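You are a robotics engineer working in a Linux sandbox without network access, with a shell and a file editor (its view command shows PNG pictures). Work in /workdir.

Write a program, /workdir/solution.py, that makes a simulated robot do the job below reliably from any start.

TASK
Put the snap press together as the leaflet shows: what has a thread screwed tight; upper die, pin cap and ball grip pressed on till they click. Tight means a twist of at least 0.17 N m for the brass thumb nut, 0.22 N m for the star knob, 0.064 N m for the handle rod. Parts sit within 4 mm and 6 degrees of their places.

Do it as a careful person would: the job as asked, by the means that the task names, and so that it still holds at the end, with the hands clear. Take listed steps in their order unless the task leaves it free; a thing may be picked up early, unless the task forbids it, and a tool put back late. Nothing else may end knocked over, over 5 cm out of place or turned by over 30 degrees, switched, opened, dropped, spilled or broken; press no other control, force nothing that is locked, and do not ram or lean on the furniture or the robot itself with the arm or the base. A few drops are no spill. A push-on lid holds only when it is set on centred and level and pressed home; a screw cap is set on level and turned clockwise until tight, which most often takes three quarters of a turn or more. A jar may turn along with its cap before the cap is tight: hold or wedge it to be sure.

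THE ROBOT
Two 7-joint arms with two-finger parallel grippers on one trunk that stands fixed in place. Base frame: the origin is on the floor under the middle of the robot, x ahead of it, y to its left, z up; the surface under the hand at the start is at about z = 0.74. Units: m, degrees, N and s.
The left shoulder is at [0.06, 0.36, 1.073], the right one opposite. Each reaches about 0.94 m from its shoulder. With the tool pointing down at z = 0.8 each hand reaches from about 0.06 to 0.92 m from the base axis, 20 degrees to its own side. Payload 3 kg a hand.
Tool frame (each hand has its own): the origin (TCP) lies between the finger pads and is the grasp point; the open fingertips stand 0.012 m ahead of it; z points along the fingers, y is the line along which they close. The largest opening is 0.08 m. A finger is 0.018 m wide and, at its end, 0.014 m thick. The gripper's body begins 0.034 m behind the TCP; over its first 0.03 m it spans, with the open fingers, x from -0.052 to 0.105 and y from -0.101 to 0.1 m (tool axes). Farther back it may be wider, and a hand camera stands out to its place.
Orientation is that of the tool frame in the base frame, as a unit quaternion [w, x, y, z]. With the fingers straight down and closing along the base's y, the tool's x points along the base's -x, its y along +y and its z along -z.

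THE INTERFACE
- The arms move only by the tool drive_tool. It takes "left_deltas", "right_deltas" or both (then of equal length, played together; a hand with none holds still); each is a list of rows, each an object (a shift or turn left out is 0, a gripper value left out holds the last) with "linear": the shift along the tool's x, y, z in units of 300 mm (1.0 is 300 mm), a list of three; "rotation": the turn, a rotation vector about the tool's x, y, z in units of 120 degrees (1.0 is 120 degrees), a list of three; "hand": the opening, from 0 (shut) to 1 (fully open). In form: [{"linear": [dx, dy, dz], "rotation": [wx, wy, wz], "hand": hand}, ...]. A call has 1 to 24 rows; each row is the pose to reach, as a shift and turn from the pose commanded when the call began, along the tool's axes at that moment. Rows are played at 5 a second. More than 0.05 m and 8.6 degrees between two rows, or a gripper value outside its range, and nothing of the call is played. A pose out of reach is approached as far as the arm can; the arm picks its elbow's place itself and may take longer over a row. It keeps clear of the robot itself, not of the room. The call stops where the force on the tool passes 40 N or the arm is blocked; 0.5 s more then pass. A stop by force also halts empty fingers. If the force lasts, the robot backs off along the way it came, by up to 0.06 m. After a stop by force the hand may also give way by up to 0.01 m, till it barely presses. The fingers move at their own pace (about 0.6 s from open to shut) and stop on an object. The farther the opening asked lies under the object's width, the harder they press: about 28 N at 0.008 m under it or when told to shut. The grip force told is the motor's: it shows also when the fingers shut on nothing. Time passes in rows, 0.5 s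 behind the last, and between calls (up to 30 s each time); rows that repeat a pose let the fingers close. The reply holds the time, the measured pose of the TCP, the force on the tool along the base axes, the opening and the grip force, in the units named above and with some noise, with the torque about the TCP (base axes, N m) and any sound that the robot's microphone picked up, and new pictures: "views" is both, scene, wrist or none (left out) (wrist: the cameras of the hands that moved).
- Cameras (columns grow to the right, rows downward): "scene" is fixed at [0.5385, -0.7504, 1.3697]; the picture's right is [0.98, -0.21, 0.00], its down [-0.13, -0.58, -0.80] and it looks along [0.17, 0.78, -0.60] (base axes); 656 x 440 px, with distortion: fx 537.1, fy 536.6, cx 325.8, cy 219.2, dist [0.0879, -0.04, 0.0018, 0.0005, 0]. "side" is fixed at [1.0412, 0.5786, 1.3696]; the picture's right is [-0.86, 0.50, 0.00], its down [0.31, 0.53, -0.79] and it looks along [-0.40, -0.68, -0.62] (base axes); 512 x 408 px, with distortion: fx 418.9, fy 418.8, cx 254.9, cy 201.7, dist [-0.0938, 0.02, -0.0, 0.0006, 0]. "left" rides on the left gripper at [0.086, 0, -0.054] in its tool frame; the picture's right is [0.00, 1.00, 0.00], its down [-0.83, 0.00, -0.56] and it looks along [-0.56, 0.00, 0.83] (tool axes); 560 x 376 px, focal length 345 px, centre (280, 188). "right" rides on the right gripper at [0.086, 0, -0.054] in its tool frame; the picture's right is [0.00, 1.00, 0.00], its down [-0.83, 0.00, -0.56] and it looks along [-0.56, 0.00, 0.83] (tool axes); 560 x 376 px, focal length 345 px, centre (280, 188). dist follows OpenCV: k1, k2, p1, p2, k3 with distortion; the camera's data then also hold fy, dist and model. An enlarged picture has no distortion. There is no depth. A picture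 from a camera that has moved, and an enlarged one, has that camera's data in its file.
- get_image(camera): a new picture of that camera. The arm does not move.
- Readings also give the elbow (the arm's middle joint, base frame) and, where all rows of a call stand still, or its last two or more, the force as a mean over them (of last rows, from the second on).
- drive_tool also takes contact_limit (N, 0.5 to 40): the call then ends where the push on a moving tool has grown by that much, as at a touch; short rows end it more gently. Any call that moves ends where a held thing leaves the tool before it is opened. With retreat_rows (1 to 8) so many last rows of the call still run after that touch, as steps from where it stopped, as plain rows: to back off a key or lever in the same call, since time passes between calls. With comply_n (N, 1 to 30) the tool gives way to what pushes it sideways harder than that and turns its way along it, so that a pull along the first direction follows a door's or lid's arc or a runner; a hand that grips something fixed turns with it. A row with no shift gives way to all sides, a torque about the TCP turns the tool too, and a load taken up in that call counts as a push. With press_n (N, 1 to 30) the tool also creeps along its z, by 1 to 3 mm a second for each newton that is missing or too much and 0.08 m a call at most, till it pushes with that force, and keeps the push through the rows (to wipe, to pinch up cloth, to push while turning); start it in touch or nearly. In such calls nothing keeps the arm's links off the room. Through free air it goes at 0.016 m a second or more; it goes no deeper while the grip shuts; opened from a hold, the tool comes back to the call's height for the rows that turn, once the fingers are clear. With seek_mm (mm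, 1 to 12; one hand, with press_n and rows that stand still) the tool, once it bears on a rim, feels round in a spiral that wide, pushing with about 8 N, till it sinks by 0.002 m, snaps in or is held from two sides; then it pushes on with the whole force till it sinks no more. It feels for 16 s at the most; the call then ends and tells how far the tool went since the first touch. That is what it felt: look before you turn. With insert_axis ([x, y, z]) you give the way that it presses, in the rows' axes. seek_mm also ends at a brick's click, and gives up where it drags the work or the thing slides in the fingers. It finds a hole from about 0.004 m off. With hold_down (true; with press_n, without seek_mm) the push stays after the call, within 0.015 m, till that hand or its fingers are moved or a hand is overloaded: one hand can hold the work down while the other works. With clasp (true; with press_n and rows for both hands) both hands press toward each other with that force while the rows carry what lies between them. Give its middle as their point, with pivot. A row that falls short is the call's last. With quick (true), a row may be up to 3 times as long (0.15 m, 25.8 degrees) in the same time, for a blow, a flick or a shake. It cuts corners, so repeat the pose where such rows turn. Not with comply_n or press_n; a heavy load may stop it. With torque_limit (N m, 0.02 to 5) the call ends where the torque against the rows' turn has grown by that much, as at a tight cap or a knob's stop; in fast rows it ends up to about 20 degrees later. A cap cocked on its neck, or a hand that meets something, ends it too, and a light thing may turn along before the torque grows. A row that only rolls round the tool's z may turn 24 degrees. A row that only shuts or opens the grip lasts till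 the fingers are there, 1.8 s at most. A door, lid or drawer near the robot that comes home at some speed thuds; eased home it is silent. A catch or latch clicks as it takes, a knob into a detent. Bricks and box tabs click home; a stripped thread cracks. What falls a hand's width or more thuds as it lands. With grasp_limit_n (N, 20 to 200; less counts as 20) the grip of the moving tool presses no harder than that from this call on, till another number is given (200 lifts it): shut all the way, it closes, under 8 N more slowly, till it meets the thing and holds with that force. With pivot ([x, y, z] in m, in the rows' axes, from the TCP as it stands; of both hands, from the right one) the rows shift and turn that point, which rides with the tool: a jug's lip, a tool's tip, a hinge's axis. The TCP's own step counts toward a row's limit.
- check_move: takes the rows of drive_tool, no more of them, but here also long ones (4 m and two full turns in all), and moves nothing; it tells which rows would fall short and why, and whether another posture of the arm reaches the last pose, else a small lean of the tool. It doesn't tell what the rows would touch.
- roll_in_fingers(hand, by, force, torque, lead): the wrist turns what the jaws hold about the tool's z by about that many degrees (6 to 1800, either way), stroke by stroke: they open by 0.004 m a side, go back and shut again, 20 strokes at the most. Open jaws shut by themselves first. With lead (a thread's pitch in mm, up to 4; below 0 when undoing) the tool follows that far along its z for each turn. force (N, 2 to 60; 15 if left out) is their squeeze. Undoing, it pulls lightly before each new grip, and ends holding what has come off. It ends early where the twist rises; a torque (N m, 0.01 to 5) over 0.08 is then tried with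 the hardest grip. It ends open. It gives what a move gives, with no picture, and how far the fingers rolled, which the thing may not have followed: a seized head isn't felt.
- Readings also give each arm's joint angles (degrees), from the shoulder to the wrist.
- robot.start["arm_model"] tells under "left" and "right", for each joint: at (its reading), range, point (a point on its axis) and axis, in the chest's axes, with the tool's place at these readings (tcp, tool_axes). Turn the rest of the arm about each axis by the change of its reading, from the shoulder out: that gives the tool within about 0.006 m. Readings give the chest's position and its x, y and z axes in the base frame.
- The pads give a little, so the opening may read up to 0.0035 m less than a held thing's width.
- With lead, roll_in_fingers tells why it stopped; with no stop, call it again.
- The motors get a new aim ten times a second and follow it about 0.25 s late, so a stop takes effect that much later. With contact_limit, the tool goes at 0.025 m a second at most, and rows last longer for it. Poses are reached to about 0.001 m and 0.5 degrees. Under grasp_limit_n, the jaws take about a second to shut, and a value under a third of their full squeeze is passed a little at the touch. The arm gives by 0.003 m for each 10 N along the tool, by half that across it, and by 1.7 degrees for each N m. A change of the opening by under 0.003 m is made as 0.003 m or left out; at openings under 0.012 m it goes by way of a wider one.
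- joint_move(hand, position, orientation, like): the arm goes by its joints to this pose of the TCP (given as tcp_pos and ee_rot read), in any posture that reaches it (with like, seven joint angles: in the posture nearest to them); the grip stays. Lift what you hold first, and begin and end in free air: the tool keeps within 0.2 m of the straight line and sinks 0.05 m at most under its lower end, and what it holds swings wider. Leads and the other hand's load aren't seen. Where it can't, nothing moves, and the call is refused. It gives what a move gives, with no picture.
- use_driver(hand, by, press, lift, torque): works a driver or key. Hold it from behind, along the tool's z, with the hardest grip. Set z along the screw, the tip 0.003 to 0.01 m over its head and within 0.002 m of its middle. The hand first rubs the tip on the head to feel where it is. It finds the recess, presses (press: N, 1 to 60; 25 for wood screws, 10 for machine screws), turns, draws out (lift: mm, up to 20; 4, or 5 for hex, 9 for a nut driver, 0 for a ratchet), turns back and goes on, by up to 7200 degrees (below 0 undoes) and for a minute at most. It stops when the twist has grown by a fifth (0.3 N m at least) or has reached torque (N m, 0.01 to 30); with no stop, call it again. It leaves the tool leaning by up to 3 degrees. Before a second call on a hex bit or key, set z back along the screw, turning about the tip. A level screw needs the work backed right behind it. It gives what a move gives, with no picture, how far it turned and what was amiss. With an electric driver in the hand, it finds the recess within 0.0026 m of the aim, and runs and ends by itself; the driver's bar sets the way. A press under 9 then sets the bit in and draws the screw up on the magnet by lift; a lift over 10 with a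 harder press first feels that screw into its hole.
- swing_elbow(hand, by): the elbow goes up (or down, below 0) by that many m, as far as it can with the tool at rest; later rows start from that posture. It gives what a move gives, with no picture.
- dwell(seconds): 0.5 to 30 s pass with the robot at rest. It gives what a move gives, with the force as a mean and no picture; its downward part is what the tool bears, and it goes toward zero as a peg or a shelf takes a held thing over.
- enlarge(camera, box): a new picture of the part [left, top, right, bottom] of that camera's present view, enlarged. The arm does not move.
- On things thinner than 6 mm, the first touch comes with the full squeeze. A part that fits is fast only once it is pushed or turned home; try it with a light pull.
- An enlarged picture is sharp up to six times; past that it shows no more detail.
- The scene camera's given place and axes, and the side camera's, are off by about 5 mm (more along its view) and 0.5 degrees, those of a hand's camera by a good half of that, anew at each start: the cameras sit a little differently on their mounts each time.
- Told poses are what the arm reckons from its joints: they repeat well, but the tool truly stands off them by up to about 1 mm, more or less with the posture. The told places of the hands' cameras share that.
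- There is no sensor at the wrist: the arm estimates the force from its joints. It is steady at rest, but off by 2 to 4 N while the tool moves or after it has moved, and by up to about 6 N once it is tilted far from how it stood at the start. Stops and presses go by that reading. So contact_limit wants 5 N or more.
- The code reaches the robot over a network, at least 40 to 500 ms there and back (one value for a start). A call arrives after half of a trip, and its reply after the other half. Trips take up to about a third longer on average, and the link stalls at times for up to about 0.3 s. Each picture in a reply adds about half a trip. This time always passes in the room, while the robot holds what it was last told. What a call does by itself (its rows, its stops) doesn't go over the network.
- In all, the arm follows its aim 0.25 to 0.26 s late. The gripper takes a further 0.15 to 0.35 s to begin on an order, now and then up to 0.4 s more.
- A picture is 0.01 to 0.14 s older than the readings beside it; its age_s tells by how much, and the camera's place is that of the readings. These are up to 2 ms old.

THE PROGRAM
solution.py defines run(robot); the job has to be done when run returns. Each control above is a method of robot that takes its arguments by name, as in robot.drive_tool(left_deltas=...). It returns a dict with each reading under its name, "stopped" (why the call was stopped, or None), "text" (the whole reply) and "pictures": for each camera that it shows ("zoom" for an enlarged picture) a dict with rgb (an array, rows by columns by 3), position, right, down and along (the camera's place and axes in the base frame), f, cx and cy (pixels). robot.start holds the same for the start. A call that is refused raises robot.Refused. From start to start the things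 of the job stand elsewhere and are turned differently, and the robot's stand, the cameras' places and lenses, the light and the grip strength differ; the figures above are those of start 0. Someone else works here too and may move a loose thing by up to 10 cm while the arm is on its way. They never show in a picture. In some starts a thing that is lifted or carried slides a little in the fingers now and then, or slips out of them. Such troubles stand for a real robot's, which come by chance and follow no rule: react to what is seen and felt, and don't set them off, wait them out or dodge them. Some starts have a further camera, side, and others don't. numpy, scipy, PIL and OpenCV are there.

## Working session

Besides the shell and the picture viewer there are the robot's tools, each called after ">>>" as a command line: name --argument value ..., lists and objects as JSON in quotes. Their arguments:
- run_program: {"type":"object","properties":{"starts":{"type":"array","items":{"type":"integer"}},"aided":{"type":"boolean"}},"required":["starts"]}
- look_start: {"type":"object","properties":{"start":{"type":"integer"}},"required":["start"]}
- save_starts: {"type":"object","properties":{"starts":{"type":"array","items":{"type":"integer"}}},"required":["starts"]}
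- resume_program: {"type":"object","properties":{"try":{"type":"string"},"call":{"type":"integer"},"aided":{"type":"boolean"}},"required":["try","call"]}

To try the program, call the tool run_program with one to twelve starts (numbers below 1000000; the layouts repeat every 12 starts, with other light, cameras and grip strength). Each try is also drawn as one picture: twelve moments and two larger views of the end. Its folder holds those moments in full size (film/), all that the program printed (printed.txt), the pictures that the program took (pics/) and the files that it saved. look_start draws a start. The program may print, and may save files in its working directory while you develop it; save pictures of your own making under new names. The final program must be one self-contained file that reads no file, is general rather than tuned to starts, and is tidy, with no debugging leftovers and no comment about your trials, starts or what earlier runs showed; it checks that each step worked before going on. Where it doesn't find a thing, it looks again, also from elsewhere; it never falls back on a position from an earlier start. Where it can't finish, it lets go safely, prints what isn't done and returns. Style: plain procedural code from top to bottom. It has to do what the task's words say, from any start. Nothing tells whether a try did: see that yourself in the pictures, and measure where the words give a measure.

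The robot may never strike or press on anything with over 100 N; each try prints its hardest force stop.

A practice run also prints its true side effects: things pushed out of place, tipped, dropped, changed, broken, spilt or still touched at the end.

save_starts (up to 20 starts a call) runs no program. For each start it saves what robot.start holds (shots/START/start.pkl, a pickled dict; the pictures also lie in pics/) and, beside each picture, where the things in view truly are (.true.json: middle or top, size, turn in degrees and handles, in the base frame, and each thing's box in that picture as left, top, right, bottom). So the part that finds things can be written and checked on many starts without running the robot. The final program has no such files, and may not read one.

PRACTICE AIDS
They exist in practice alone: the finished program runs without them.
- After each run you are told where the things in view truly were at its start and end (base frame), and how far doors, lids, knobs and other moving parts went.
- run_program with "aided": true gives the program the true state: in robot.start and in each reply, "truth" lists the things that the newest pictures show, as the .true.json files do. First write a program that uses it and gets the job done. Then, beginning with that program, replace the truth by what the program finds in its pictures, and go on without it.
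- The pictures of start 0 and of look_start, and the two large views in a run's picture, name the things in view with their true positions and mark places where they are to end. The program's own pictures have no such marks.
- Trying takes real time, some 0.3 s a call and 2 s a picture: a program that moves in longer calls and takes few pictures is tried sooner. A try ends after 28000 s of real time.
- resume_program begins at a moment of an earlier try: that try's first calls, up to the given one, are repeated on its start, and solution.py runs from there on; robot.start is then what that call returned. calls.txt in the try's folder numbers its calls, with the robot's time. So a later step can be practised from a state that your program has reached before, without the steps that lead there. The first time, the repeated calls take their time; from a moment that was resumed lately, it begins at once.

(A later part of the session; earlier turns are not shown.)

```bash
cd /workdir; cat src/f_plan.py
```

```text
# ---------------------------------------------------------------- planning moves

def posture(hand, tool, lift=0.5):
    """The mm of reach to spare, the wrist's bend, its roll from the middle of its range, and the forearm's pose.

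    The arm picks its elbow's place itself, so the forearm's slope is only known as a share, lift, of the steepest.
    """
    along, flange = tool[:3, 2], apply(tool, -207 * Z)
    back = unit(ARMS[hand].shoulder - flange)
    for _ in range(3):
        wrist = flange + 88 * unit(back - along * (back @ along))
        span, line = norm(ARMS[hand].shoulder - wrist), unit(ARMS[hand].shoulder - wrist)
        slope = lift * (0.2 + np.arccos(min(1, (span ** 2 + 393 ** 2 - 327 ** 2) / (2 * span * 393))))
        back = np.cos(slope) * line + np.sin(slope) * unit(Z - line * line[2])
    x, y, z = -back @ tool[:3, :3]
    hinge = SIDE[hand] * unit(tool[:3, :3] @ (-y, x, 0))
    forearm = shift(*wrist)
    forearm[:3, :3] = np.c_[cross(hinge, back), hinge, back]
    level = unit(cross(Z, back))
    bend = np.arccos(z) if along @ cross(back, level) < 0 else np.arcsin(abs(along @ level))    # it cannot bend up
    return 718 - span, np.degrees(bend), wrap(np.degrees(np.arctan2(-SIDE[hand] * y, -x)) + 45), forearm


def upright_joints(hand, tool):
    """The joint angles that reach the tool's pose with the elbow straight above the line from shoulder to wrist."""
    _, _, roll, forearm = posture(hand, tool, lift=1)
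    hinge, back, wrist = forearm[:3, 1:].T
    reach = wrist - ARMS[hand].shoulder
    level, span = unit(cross(reach, Z)) * SIDE[hand], norm(reach)
    pitch = angle_between(Z, reach) - np.degrees(np.arccos(min(1, (span ** 2 + 327 ** 2 - 393 ** 2) / (2 * span * 327)))) - 14.6
    twist = np.arctan2(cross(level, hinge) @ back, level @ hinge)
    return np.array([-SIDE[hand] * np.degrees(np.arctan2(reach[1], reach[0])), pitch, 0, angle_between(-Z, back) - pitch,
                     SIDE[hand] * np.degrees(twist), angle_between(-back, tool[:3, 2]), roll - 45])


def strain(hand, *tools):
    """How awkward the worst of these poses is for the arm; infinite where one is out of reach."""
    spare, bend, roll = np.array([posture(hand, tool)[:3] for tool in tools]).T
    spare, bend, roll = spare.min(), bend.min(), abs(roll).max()
    if spare < 0 or bend < 10 or roll > 152:
        return np.inf
    flange = min(apply(tool, -207 * Z)[2] for tool in tools) - JOB.table
    failures = sum(who == hand and norm(goal[:3, 3] - tools[0][:3, 3]) < 25 and norm(rotvec(inv(goal) @ tools[0])) < 28
                   for who, goal in JOB.failed_goals)
    return (40 * ramp(spare, 22, 0) + 30 * ramp(bend, 35, 10) + 15 * ramp(roll, 115, 152) + roll / 40
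            + 60 * ramp(flange, 105, 50) + 30 * failures)


def hand_at(tool, opening):
    return [(HAND, tool), *fingers(tool, opening)]


def room(mine, things, limit):
    """How far these bodies are from the things and from the table, up to a limit."""
    return gap(mine, things, min(limit, *(lowest(*body) - JOB.table for body in mine)))


def elbow_room(hand, tool, things):
    return room([(FOREARM, posture(hand, tool, lift)[3]) for lift in (0.6, 1)], things, 35)


def crowding(hand, tool, way, opening, things):
    """The cost of what is near the arm at that pose and on its straight way out; infinite if they touch."""
    least = 9.0
    for distance in dict.fromkeys([0, *np.linspace(min(8, norm(way)), norm(way), 2 + int(norm(way) / 15))]):
        mine = hand_at(shift(*(unit(way) * distance)) @ tool, opening)
        nearest = min(room(mine[:1], things, least + 2) - 2, room(mine[1:], things, least))
        if nearest < (1.5 if distance else 0.6):
            return np.inf
        least = min(least, nearest if distance else least)
    forearm = elbow_room(hand, tool, things)
    return 25 * ramp(least, 6, 1.5) + 5 * ramp(least, 9, 6) + (60 * ramp(forearm, 35, 10) if forearm > 12 else np.inf)


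def sweep(hand, start, goal):
    """Poses from start to goal, with the wrist on a straight line and rolling the way that its joint allows."""
    tip = rotvec(swing(start[:3, 2], goal[:3, 2]))
    twist = rotvec(inv(turn(*tip) @ start) @ goal)[2]
    ends = [apply(pose, -207 * Z) for pose in (start, goal)]
    routes = []
    for roll in twist, twist - np.copysign(360, twist):
        count = int(max(abs(roll) / 16, norm(tip) / 8, norm(ends[1] - ends[0]) / 40)) + 1
        routes.append([placed(turn(*(tip * s)) @ start @ turn(z=roll * s), ends[0] + (ends[1] - ends[0]) * s)
                       @ shift(z=207) for s in np.linspace(0, 1, count + 1)])
    return min(routes, key=lambda route: max(155, *(abs(posture(hand, pose)[2]) for pose in route)))


def reachable(hand, route):
    picks = np.unique(np.linspace(0, len(route) - 1, 24).round().astype(int))
    reply = JOB.robot.check_move(**{hand + "_deltas": as_rows(hand, [route[k] for k in picks])})
    note("check", reply["text"][:400])
    return "fall short" not in reply["text"]


def direct_line(hand, start, goal):
    """The sweep from start to goal; it goes by a hanging pose where the wrist has to change sides."""
    line = sweep(hand, start, goal)
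    twists = [upright_joints(hand, pose)[4] for pose in line]
    if abs(np.diff(twists)).max() > 30 and norm(rotvec(inv(start) @ goal)) > 20:
        hanging = shift(*apply(line[len(line) // 2], -60 * Z)[:2], (start[2, 3] + goal[2, 3]) / 2) @ DOWN
        line = sweep(hand, start, hanging) + sweep(hand, hanging, goal)[1:]
    return line


def route_to(hand, goal, opening):
    """The best way past everything. A load is kept low and off the table's edge, so that a slip does little harm.

    A node of the search is (step along the direct line, level of height, step back toward the shoulder).
    """
    arm, other = ARMS[hand], ARMS[OTHER[hand]]
    things = bodies(arm.holds) + hand_at(other.pose, other.width) + [(FOREARM, posture(OTHER[hand], other.pose)[3])]
    line, climb, comfort = direct_line(hand, arm.aim, goal), goal[2, 3] - arm.aim[2, 3], 14 if arm.holds else 35
    start, end = (0, 0, 0), (len(line) - 1, round(climb / 12), 0)
    ceiling = max(JOB.table + 400, arm.aim[2, 3], goal[2, 3]) + 20

    @functools.cache
    def pose_at(node):
        step, level, back = node
        pose = blend(line[int(step)], line[int(np.ceil(step))], step % 1)
        pose[2, 3] = arm.aim[2, 3] + 12 * level + (climb - 12 * end[1]) * step / end[0]
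        return shift(*(32 * back * unit((arm.shoulder - pose[:3, 3]) * (1, 1, 0)))) @ pose

    def load_at(node):
        return [(SHAPES[arm.holds], pose_at(node) @ arm.grip)] if arm.holds else []

    @functools.cache
    def space(node):
        mine = hand_at(pose_at(node), max(opening, arm.width)) + load_at(node)
        return room(mine + [(FOREARM, posture(hand, pose_at(node))[3])], things, max(comfort, 25))

    @functools.cache
    def tolls(node):
        drop = sum((lowest(*load) - JOB.table) / 25 + 3 * ramp(load[1][0, 3], 570, 500) for load in load_at(node))
        return drop, 10 * (strain(hand, pose_at(node)) == np.inf)

    def is_free(a, b, least):
        stride, middle = inv(pose_at(a)) @ pose_at(b), tuple(np.add(a, b) / 2)
        return space(b) > least and (norm(stride[:3, 3]) + 2 * norm(rotvec(stride)) < max(6, space(a) + space(b))
                                     or is_free(a, middle, least) and is_free(middle, b, least))

    queue, before = [(0.0, 0.0, 0.0, start, start)] if space(end) > 0.5 else [], {}
    while queue and end not in before:
        rank, cost, unpaid, node, last = heapq.heappop(queue)
        if node in before or not is_free(last, node, min(space(last), space(end), 7) - 0.5):
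            continue
        squeeze = unpaid * (8 * ramp(space(node), comfort, 4) ** 2 + 20 * ramp(space(node), 4, 0))
        if squeeze:
            heapq.heappush(queue, (rank + squeeze, cost + squeeze, 0.0, node, last))
            continue
        before[node] = last
        for change in itertools.product((0, 1), (-3, -1, 0, 1, 3), (-1, 0, 1)):
            new = tuple(a + b for a, b in zip(node, change))
            if new not in before and new[0] <= end[0] and 0 <= new[2] <= 4 and pose_at(new)[2, 3] < ceiling:
                length = np.hypot(change[0], 0.3 * change[1]) + 0.6 * abs(change[2])
                drop, awkward = tolls(new)
                total = cost + length * (1 + awkward) + drop * (change[0] + 0.6 * abs(change[2]))
                left = (2.5 if arm.holds else 1.5) * (end[0] - new[0]) + 0.3 * abs(end[1] - new[1]) + 0.8 * abs(new[2])
                heapq.heappush(queue, (total + left, total, length, new, node))
    if end not in before:
        raise Trouble(f"the {hand} hand has no clear way")
    nodes = [end]
    while nodes[0] != start:
        nodes.insert(0, before[nodes[0]])
    note("~~route", len(before), space.cache_info().misses, [(*n, round(space(n))) for n in nodes])
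    return [pose_at(node) for node in nodes[1:]]


def raise_elbow(hand):
    """Undoes the sideways sag of the elbow, which would grow from move to move; the tool stays where it is."""
    arm = ARMS[hand]
    present, upright = np.array(arm.joints), upright_joints(hand, arm.aim)
    sag = abs(upright - present).max()
    if 12 < sag < 75 and upright[5] > 15 and abs(upright[4]) < 160 and abs(upright[6] + 45) < 156:
        for joints in np.linspace(present, upright, int(sag / 15) + 2)[1:]:
            read(JOB.robot.joint_move(hand=hand, position=((arm.aim[:3, 3] - arm.bias) / 1000).tolist(), like=joints.tolist(),
                                      orientation=np.roll(Rotation.from_matrix(arm.aim[:3, :3]).as_quat(), 1).tolist()))
    note("elbow", hand, present.round(), upright.round(), np.round(arm.joints) if sag > 12 else "")


def travel(hand, goal, way=(0, 0, 0), opening=None):
    """Takes the hand to where it hovers, that way off its goal."""
    arm, JOB.last_goal = ARMS[hand], (hand, goal)
    arm.refuge, arm.opening = None, opening or arm.opening
    route = route_to(hand, shift(*way) @ goal, opening or 0)
    while route:
        twists = np.array([upright_joints(hand, pose)[4] for pose in [arm.aim, *route]])
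        count = np.argmax(abs(twists - twists[0]) > 35) or len(route)
        leg, route = route[:count], route[count:]
        if not reachable(hand, leg if route else leg + [goal]):
            raise Trouble(f"the {hand} arm cannot follow its way")
        reply = move(hand, *leg, opening=opening, pace=18 if arm.holds else 40, rest=1)
        if not reply["stopped"] and norm(arm.pose[:3, 3] - leg[-1][:3, 3]) > 1.5:
            reply = move(hand, leg[-1], rest=2)
            note("travel again", arm.pose[:3, 3] - leg[-1][:3, 3])
        if reply["stopped"] or norm(arm.pose[:3, 3] - leg[-1][:3, 3]) > 4 + arm.doubt:
            raise Trouble(f"the {hand} arm did not get where it was sent")
        settle(hand)
        raise_elbow(hand)
    arm.refuge = arm.aim


def park(hand):
    spot = shift(620, 520 * SIDE[hand], JOB.table + 230) @ DOWN
    if norm(ARMS[hand].aim[:3, 3] - spot[:3, 3]) > 20:
        travel(hand, spot)


def cheapest(options, extra_cost):
    """Of (cost, option) pairs, the one that is cheapest with its extra cost, which takes long to work out."""
    best = np.inf, None
    for cost, option in sorted(options, key=lambda pair: pair[0]):
        if cost >= best[0]:
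            break
        best = min(best, (cost + extra_cost(option), option), key=lambda pair: pair[0])
    return best


# ---------------------------------------------------------------- planning grips

# Where each part goes: what carries it, its pose on that, and how far it goes in.
SEATS = {
    "holder": ("base", shift(RAM_X, 0, 20.5), 10.3),
    "lower die": ("holder", shift(z=12.6), 9),
    "fence": ("base", shift(STUD_X, 0, 19.8), 21.8),
    "first nut": ("base", shift(STUD_X, STUD_Y, 29.7), 11.9),
    "second nut": ("base", shift(STUD_X, -STUD_Y, 29.7), 11.9),
    "spacer": ("base", shift(COLUMN_X, 0, 64.8), 91),
    "head": ("base", shift(HEAD_X, 0, 99.8), 56),
    "collar": ("base", shift(COLUMN_X, 0, 134.8), 21),
    "knob": ("base", shift(COLUMN_X, 0, 142.7), 13),
    "spring": ("head", shift(RAM_X - HEAD_X, 0, 34.8), 4),
    "ram": ("head", shift(RAM_X - HEAD_X, 0, -10.8), 70),
    "upper die": ("ram", shift(z=10) @ turn(y=180), 10),
    "lever": ("head", shift(PIVOT_X - LEVER_HOLE_X, 0, PIVOT_Z - 12), 24.5),
    "pin": ("head", shift(PIVOT_X, -28, PIVOT_Z) @ turn(x=-90), 46),
    "cap": ("pin", shift(z=9) @ turn(y=180), 9),
    "rod": ("lever", shift(LEVER_STUD_X, 0, 24.9), 11.5),
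    "ball": ("rod", shift(z=64.4), 12.4),
}
THREADS = {"first nut": (6.0, 0.17), "second nut": (6.0, 0.17), "knob": (6.0, 0.22), "rod": (7.0, 0.064)}  # turns, N m
SNAPS, STEADIED = ("upper die", "cap", "ball"), ("upper die", "cap")
PROUD = {"first nut": 6, "second nut": 6, "knob": 6, "rod": 7.6, "spacer": 27}     # short of the seat when first let go



def from_sides(offset, z, width):
    return [((offset, 0, z), width, 0, 90), ((-offset, 0, z), width, 0, -90)]


# Where each part may be gripped: the middle of the pads in the part's frame, the width there, the part's turn
# under a hand that closes along its y, and where the hand comes from (0 is the part's top, 180 its foot).
HOLDS = {
    "holder": [((0, 0, 22.7), 30, 0, 0)],
    "lower die": [((0, 0, 20.2), 17, 0, 0)],
    "fence": [((0, y, 10.7), 21.8, 90, 0) for y in (-34, 34)],
    "first nut": [((0, 0, 12.7), 24.7, 0, 0)],
    "second nut": [((0, 0, 12.7), 24.7, 0, 0)],
    "spacer": [((0, 0, 35), 28, 0, 0)],
    "head": [((-6, 0, 80), 35.9, yaw, 0) for yaw in (0, 180)],
    "collar": [((0, 0, 10.5), 33, 0, 0)],
    "knob": [((0, 0, 21.5), 32.5, 0, 0)],
    "spring": [((0, 0, 22), 22.8, 0, 0)],
    "ram": [((0, 0, 79.5), 25, 0, 0)],
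    "upper die": [((-3, 0, 21), 13, 0, -90)],
    "lever": [((-8, 0, 15), 16, yaw, 0) for yaw in (0, 180)],
    "pin": [((0, 0, 56.5), 16, 0, 0), *from_sides(2.3, 56, 16)],
    "cap": [((0, 0, 13.5), 16, 0, 0), *from_sides(2.5, 12, 16)],
    "rod": [((0, 0, 55), 14, 0, 0)],
    "ball": [((0, 0, 13.3), 32, 0, 0)],
}
# These only serve to bring a part nearer or to turn it over.
LOOSE_HOLDS = {
    "holder": [((0, 0, 0.5), 19, 0, 180), *from_sides(1, 12, 30)],
    "lower die": [((0, 0, -1.2), 8, 0, 180), *from_sides(3, -1.2, 8), *from_sides(2.3, 19, 17)],
    "fence": [((0, y, 10.7), 21.8, 90, 0) for y in (-55, 0, 55)],
    "first nut": [((0, 0, 3), 24.7, 0, 180), *from_sides(2, 6, 24.7)],
    "second nut": [((0, 0, 3), 24.7, 0, 180), *from_sides(2, 6, 24.7)],
    "spacer": [((0, 0, 33), 39.6 * np.cos(np.radians(yaw - 45)), yaw, 0) for yaw in range(10, 90, 10)]
    + from_sides(0, 10, 28) + from_sides(0, 26, 28),
    "head": [((-7.5, 0, 60), 30.7, yaw, side) for yaw in (90, -90) for side in (0, 90, -90)],
    "collar": [((0, 0, -2.6), 33, 0, 180), *from_sides(0, 4, 33)],
    "knob": [((0, 0, -1), 18, 0, 180), *from_sides(0, 11, 32.5)],
    "spring": [((0, 0, 2), 22.8, 0, 180), *from_sides(1, 6, 22.8), *from_sides(1, 18, 22.8)],
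    "ram": [((0, 0, 24), 16, 0, 180), *from_sides(1, 35, 16)],
    "upper die": [((0, 0, 21.5), 13, 0, 0), ((0, 0, -0.7), 7, 0, 180), *from_sides(3.8, 19, 13)],
    "lever": [((0, 0, 15), 67.8, yaw, 0) for yaw in (90, -90)]
    + [((0, 2.5 * y, 12), 67.8, yaw, yaw * y) for yaw in (90, -90) for y in (1, -1)],
    "pin": [((0, 0, 20), 8, 0, 180), *from_sides(4, 28, 8), *from_sides(0, 33, 8)],
    "cap": [((0, 0, -4.7), 16, 0, 180)],
    "rod": from_sides(3, 28, 14),
    "ball": [((0, 0, 13.3), 32, 0, side) for side in (90, -90, 180)],
}
LEANS = (0, 7, -7, 14, -14, 21, -21, 30, -30, 40, -40, 50, -50, 58)


def spins(name, pose, step=15):
    """The poses that the part's symmetry makes the same as this one."""
    return [pose @ turn(z=spin) for spin in range(0, 360, KEYED.get(name, step))]


@functools.cache
def grips_on(name):
    """Every grip on a part: its cost, the part's pose in the tool, the spot and width held, and if it is firm."""
    grips = []
    for hold, lean, short in itertools.product(HOLDS[name] + LOOSE_HOLDS.get(name, []), LEANS, (0, 5)):
        spot, width, yaw, side = hold
        corner = 4.7 * (np.cos(np.radians(lean)) + abs(np.sin(np.radians(lean))) - 1) * (name != "ball")
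        pads = shift(short * np.sign(lean), 0, corner) @ turn(y=lean) @ DOWN
        pose = shift(z=PAD_MIDDLE) @ inv(shift(*spot) @ turn(z=yaw) @ turn(y=side) @ pads)
        firm = hold in HOLDS[name] and not short and lean <= 30
        if (lean >= 30 and not side or not short) and gap(hand_at(np.eye(4), width + 8), [(SHAPES[name], pose)], 1) >= 1:
            grips.append(SimpleNamespace(cost=0.8 * abs(lean) + 15 * (not firm), pose=pose, spot=spot, width=width,
                                         firm=firm, lean=lean))
    return grips


def seat_of(name, proud=True):
    """Where the part is first let go, or else where it ends, and the way from there out to where it hovers."""
    carrier, local, depth = SEATS[name]
    short = PROUD.get(name, 0) * proud
    seat = POSES[carrier] @ local @ shift(z=short)
    return seat, seat[:3, 2] * (depth - short + (2.5 if name == "upper die" else 7))


def way_up(tool):
    """The steepest way on which open fingers come off a loose part."""
    return 48 * unit(Z - tool[:3, 1] * tool[2, 1])


def best_pose(hand, name, grip, pose, way=None, step=15, avoid=()):
    """The cost and the best pose of a tool that has this grip on the part at that pose and leaves that way."""
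    others, shape = bodies(name) + list(avoid), SHAPES[name]
    marks = apply(pose, shape.middle + np.outer((-0.3, 0, 0.45), (0, 0, shape.high[2] - shape.low[2])))

    def out(tool):
        return way_up(tool) if way is None else way

    def extra_cost(tool):
        cost = crowding(hand, tool, out(tool), grip.width + (9 if way is None else 5), others)
        eye = apply(tool, CAMERA[:3, 3]) + out(tool)
        return cost if cost == np.inf else cost + 8 * hidden(marks, eye, others).sum()

    tools = [spun @ inv(grip.pose) for spun in spins(name, pose, step)]
    return cheapest([(strain(hand, tool, shift(*out(tool)) @ tool), tool) for tool in tools], extra_cost)


def best_stroke(hand, name, grip):
    """The cost, the tool's first pose and the length of the best clockwise stroke that screws the part on."""
    seat, way = seat_of(name, proud=False)
    others = bodies(name)
    tools = [seat @ turn(z=-spin) @ inv(grip.pose) for spin in range(0, 360, 10)]
    costs = np.array([strain(hand, tool, shift(*way) @ tool) for tool in tools])
    costs += [cost < np.inf and crowding(hand, tool, way / 3, grip.width + 8, others) for cost, tool in zip(costs, tools)]
    cost, first, stroke = min((np.roll(costs, -first)[:stroke // 10 + 1].max() + 3000 / stroke, first, stroke)
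                              for first in range(36) for stroke in range(30, 221, 10))
    return cost, shift(*(unit(way) * PROUD[name])) @ tools[first], stroke


def best_hold(hand, name):
    """The grip, the tool's pose and the way out for holding a part that sits in the press by its head."""
    pose, way = POSES[name], 35 * POSES[name][:3, 2]

    def best_tool(grip):
        if name not in THREADS:
            return best_pose(hand, name, grip, pose, way)
        cost, tool, _ = best_stroke(hand, name, grip)
        return cost, shift(*(pose - seat_of(name)[0])[:3, 3]) @ tool

    _, grip = cheapest([(grip.cost, grip) for grip in grips_on(name) if grip.firm], lambda grip: best_tool(grip)[0])
    return grip, grip and best_tool(grip)[1], way


def helpers(name):
    """For each hand that can fit the part, the bodies of the other hand where that has to steady what takes it."""
    if name not in STEADIED:
        return {hand: [] for hand in HANDS}
    holds = {hand: best_hold(OTHER[hand], SEATS[name][0]) for hand in HANDS}
    return {hand: hand_at(tool, grip.width + 9) for hand, (grip, tool, _) in holds.items() if grip}


def best_seating(hand, name, grip, helper, step=15):
    if hand not in helper:
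        return np.inf, None
    if name in THREADS:
        return best_stroke(hand, name, grip)[:2]
    return best_pose(hand, name, grip, *seat_of(name), step, helper[hand])


def best_meeting(giver, held, grip, spots=((560, 0, 240),), things=()):
    """The cost and both tools' poses for passing a part in the air, from the grip it is held in to a new one."""
    taker, options = OTHER[giver], []
    for spin in range(0, 360, 90):
        relative = held.pose @ turn(z=spin + wrap(yaw_of(inv(held.pose) @ turn(z=90)), 90)) @ inv(grip.pose)
        if relative[2, 2] < 0.4 and all(gap(hand_at(np.eye(4), held.width + a), hand_at(relative, grip.width + b), 1) > 0.6
                                        for a, b in ((6, 0), (0, 9), (0, 0))):
            across = swing(unit(relative[:3, 2] - Z), SIDE[giver] * Y)
            for (x, y, height), pitch in itertools.product(spots, range(0, 360, 15)):
                tool = shift(x, y, JOB.table + height) @ turn(y=pitch) @ across
                if tool[2, 2] < 0.2:
                    cost = strain(giver, tool) + strain(taker, tool @ relative) + 10 * tool[2, 2] + 10
                    options.append((cost + (height - 240 + 560 - x) / 2 + abs(y) / 12, (tool, tool @ relative)))

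    def extra_cost(tools):
        hands = hand_at(tools[0], held.width), hand_at(tools[1], grip.width)
        if room(hands[0] + hands[1], things, 15) < 15:
            return np.inf
        return (crowding(giver, tools[0], -45 * tools[0][:3, 2], held.width + 6, [*things, *hands[1]])
                + crowding(taker, tools[1], -45 * tools[1][:3, 2], grip.width + 9, [*things, *hands[0]]))

    return cheapest(options, extra_cost)


def free_spots(name, away_from=()):
    """Poses on bare table: some near the part that one arm reaches with ease, and some that both arms reach."""
    grid = np.mgrid[570:860:20, -440:441:20, JOB.table:JOB.table + 1].reshape(3, -1).T
    space = np.min([depth_outside(shape, apply(inv(pose), grid + 6 * Z)) for shape, pose in bodies(name)], axis=0)
    space = np.min([space - norm(SHAPES[name].high[:2])] + [norm(grid[:, :2] - spot) - 180 for spot in away_from], axis=0)
    nearer, farther = np.sort([norm(grid[:, :2] - arm.shoulder[:2]) for arm in ARMS.values()], axis=0)
    cost = np.where(space < 25, np.inf, norm(grid - POSES[name][:3, 3]) + 8 * np.maximum(0, 80 - space))
    spots = []
    for span in nearer, farther, nearer, farther:
        spots.append(shift(*grid[(cost + 5 * np.maximum(0, span - 740)).argmin()]))
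        cost[norm(grid - spots[-1][:3, 3]) < 90] += 1000
    return spots


def present_grip(hand, trusted=True):
    arm = ARMS[hand]
    return SimpleNamespace(pose=arm.grip, width=arm.width + 1, firm=trusted and arm.planned.firm, lean=None)


def plan_carry(name, regrip=False, away_from=()):
    """The cheapest chain of stages that takes a part to its seat, or else away from the given spots.

    A stage is (hand, grip) or (None, pose on the table). Gives None if there is no such chain.
    """
    holding = [(hand, present_grip(hand, not regrip)) for hand in HANDS if ARMS[hand].holds == name]
    held, helper = list(itertools.product(HANDS, grips_on(name))), away_from or helpers(name)
    stands = [] if name in RACKED else [LAID_OUT[name]]
    stops = [(None, spot @ turn(z=yaw) @ stand) for spot in free_spots(name, away_from) for stand in stands
             for yaw in range(0, KEYED.get(name, 1), 15)]

    def link_cost(stage, following):
        if following is None:
            return 0 if away_from else best_seating(stage[0], name, stage[1], helper)[0]
        if stage[0] and following[0]:
            return best_meeting(*stage, following[1])[0]
        (hand, grip), (_, pose) = (stage, following) if stage[0] else (following, stage)
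        return best_pose(hand, name, grip, pose)[0]

    order, done = itertools.count(), set()
    queue = [(0.0, next(order), holding or [(None, POSES[name])], True)]
    while queue:
        cost, _, chain, priced = heapq.heappop(queue)
        if id(chain[-1]) in done or cost == np.inf:
            continue
        if not priced:      # links take long to price, so that waits until they come up
            heapq.heappush(queue, (cost + link_cost(*chain[-2:]), next(order), chain, True))
        elif chain[-1] is None:
            note("PLAN", name, cost, [(s[0], s[1].lean, s[1].width, s[1].firm) if s[0] else s[1][:2, 3] for s in chain[:-1]])
            return chain[1:-1]
        else:
            done.add(id(chain[-1]))
            hand, grip = chain[-1]
            links = [(stage[1].cost + 130 * bool(hand), stage) for stage in held if stage[0] != hand]
            if hand:
                links += [(40 + k / len(stops), stop) for k, stop in enumerate(stops)]
            if (not hand and len(chain) > 1) if away_from else (hand and grip.firm):
                links.append((0, None))
            for extra, stage in links:
                heapq.heappush(queue, (cost + extra, next(order), chain + [stage], False))
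    return None


def plan_pull():
    """The hand, its pose with shut fingers behind a thumb nut, and the pull that draws the press toward its shoulder."""
    base, options = POSES["base"], []
    for hand, heading, lean in itertools.product(HANDS, (0, 15, 30), (0, 7, 14, 21, 28)):
        way = turn(z=-SIDE[hand] * heading)
        behind = placed(way, apply(base, (STUD_X, SIDE[hand] * STUD_Y, 37))) @ shift(x=24.5 + lean / 7)
        tool = behind @ turn(y=-lean) @ DOWN @ shift(z=-PAD_MIDDLE)
        askew = abs(yaw_of(base) + 7 * SIDE[hand])      # the pull also turns the press
        options.append((strain(hand, tool, shift(z=35) @ tool) + 3 * askew, (hand, tool, -26 * way[:3, 0])))

    def extra_cost(option):
        hand, tool, pull = option
        return crowding(hand, tool, 35 * Z, 1, bodies()) + crowding(hand, tool, pull, 1, bodies(*FITTED))

    _, choice = cheapest(options, extra_cost)
    if choice is None:
        raise Trouble("the press cannot be drawn nearer")
    return choice


def plan_drag(name):
    """The hand, its pose with one open fingertip on the part, and the pull that takes it to where it can be gripped."""
    shape, pose, others = SHAPES[name], POSES[name], bodies(name)
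    middle = apply(pose, shape.middle)
    options = []
    for hand, lean, yaw, side in itertools.product(HANDS, range(-30, 51, 5), range(0, 360, 5), (-44.7, 44.7)):
        rim = 0.6 * shape.high[1] * unit((ARMS[hand].shoulder - middle) * (1, 1, 0)) * (abs(pose[2, 2]) > 0.9)
        tool = turn(z=yaw) @ turn(y=lean) @ DOWN
        tips = apply(tool, PAD + side * Y)
        tip = tips[tips[:, 2] < tips[:, 2].min() + 0.2].mean(0)
        tool = placed(tool, middle + rim + (middle[2] - lowest(shape, pose)) * Z - tip)
        options.append((strain(hand, tool, shift(z=30) @ tool), (hand, tool)))
    _, choice = cheapest(options, lambda option: crowding(*option, 30 * Z, 80, others))
    if choice is None or name in JOB.in_rack:
        raise Trouble(f"the {name} is out of reach")
    hand, tool = choice

    def cost_after(pull):
        for share in 0.25, 0.5, 0.75, 1:
            moved = shift(*(pull * share))
            if (strain(hand, moved @ tool) + crowding(hand, moved @ tool, 30 * Z, 80, others) == np.inf
                    or gap([(shape, shift(z=2) @ moved @ pose)], others, 1) < 1):
                return np.inf
        grips = [(grip.cost, (taker, name, grip)) for taker in HANDS for grip in grips_on(name)]
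        far = max(0, norm((middle + pull - ARMS[hand].shoulder)[:2]) - 780)
        return min(cheapest(grips, lambda option: best_pose(*option, moved @ pose)[0])[0],
                   500 + far - gap([(shape, moved @ pose)], others, 80))

    pulls = np.vstack([circle(length, 0, 24) for length in (25, 50)])
    _, pull = cheapest([(300 * abs(unit(pull) @ tool[:3, 1]) ** 2, pull) for pull in pulls], cost_after)    # sideways it slips
    if pull is None:
        raise Trouble(f"the {name} cannot be drawn clear")
    note("DRAG", hand, tool[:3, 3], tool[:3, 2], pull, cost_after(pull))
    return hand, tool, pull
```

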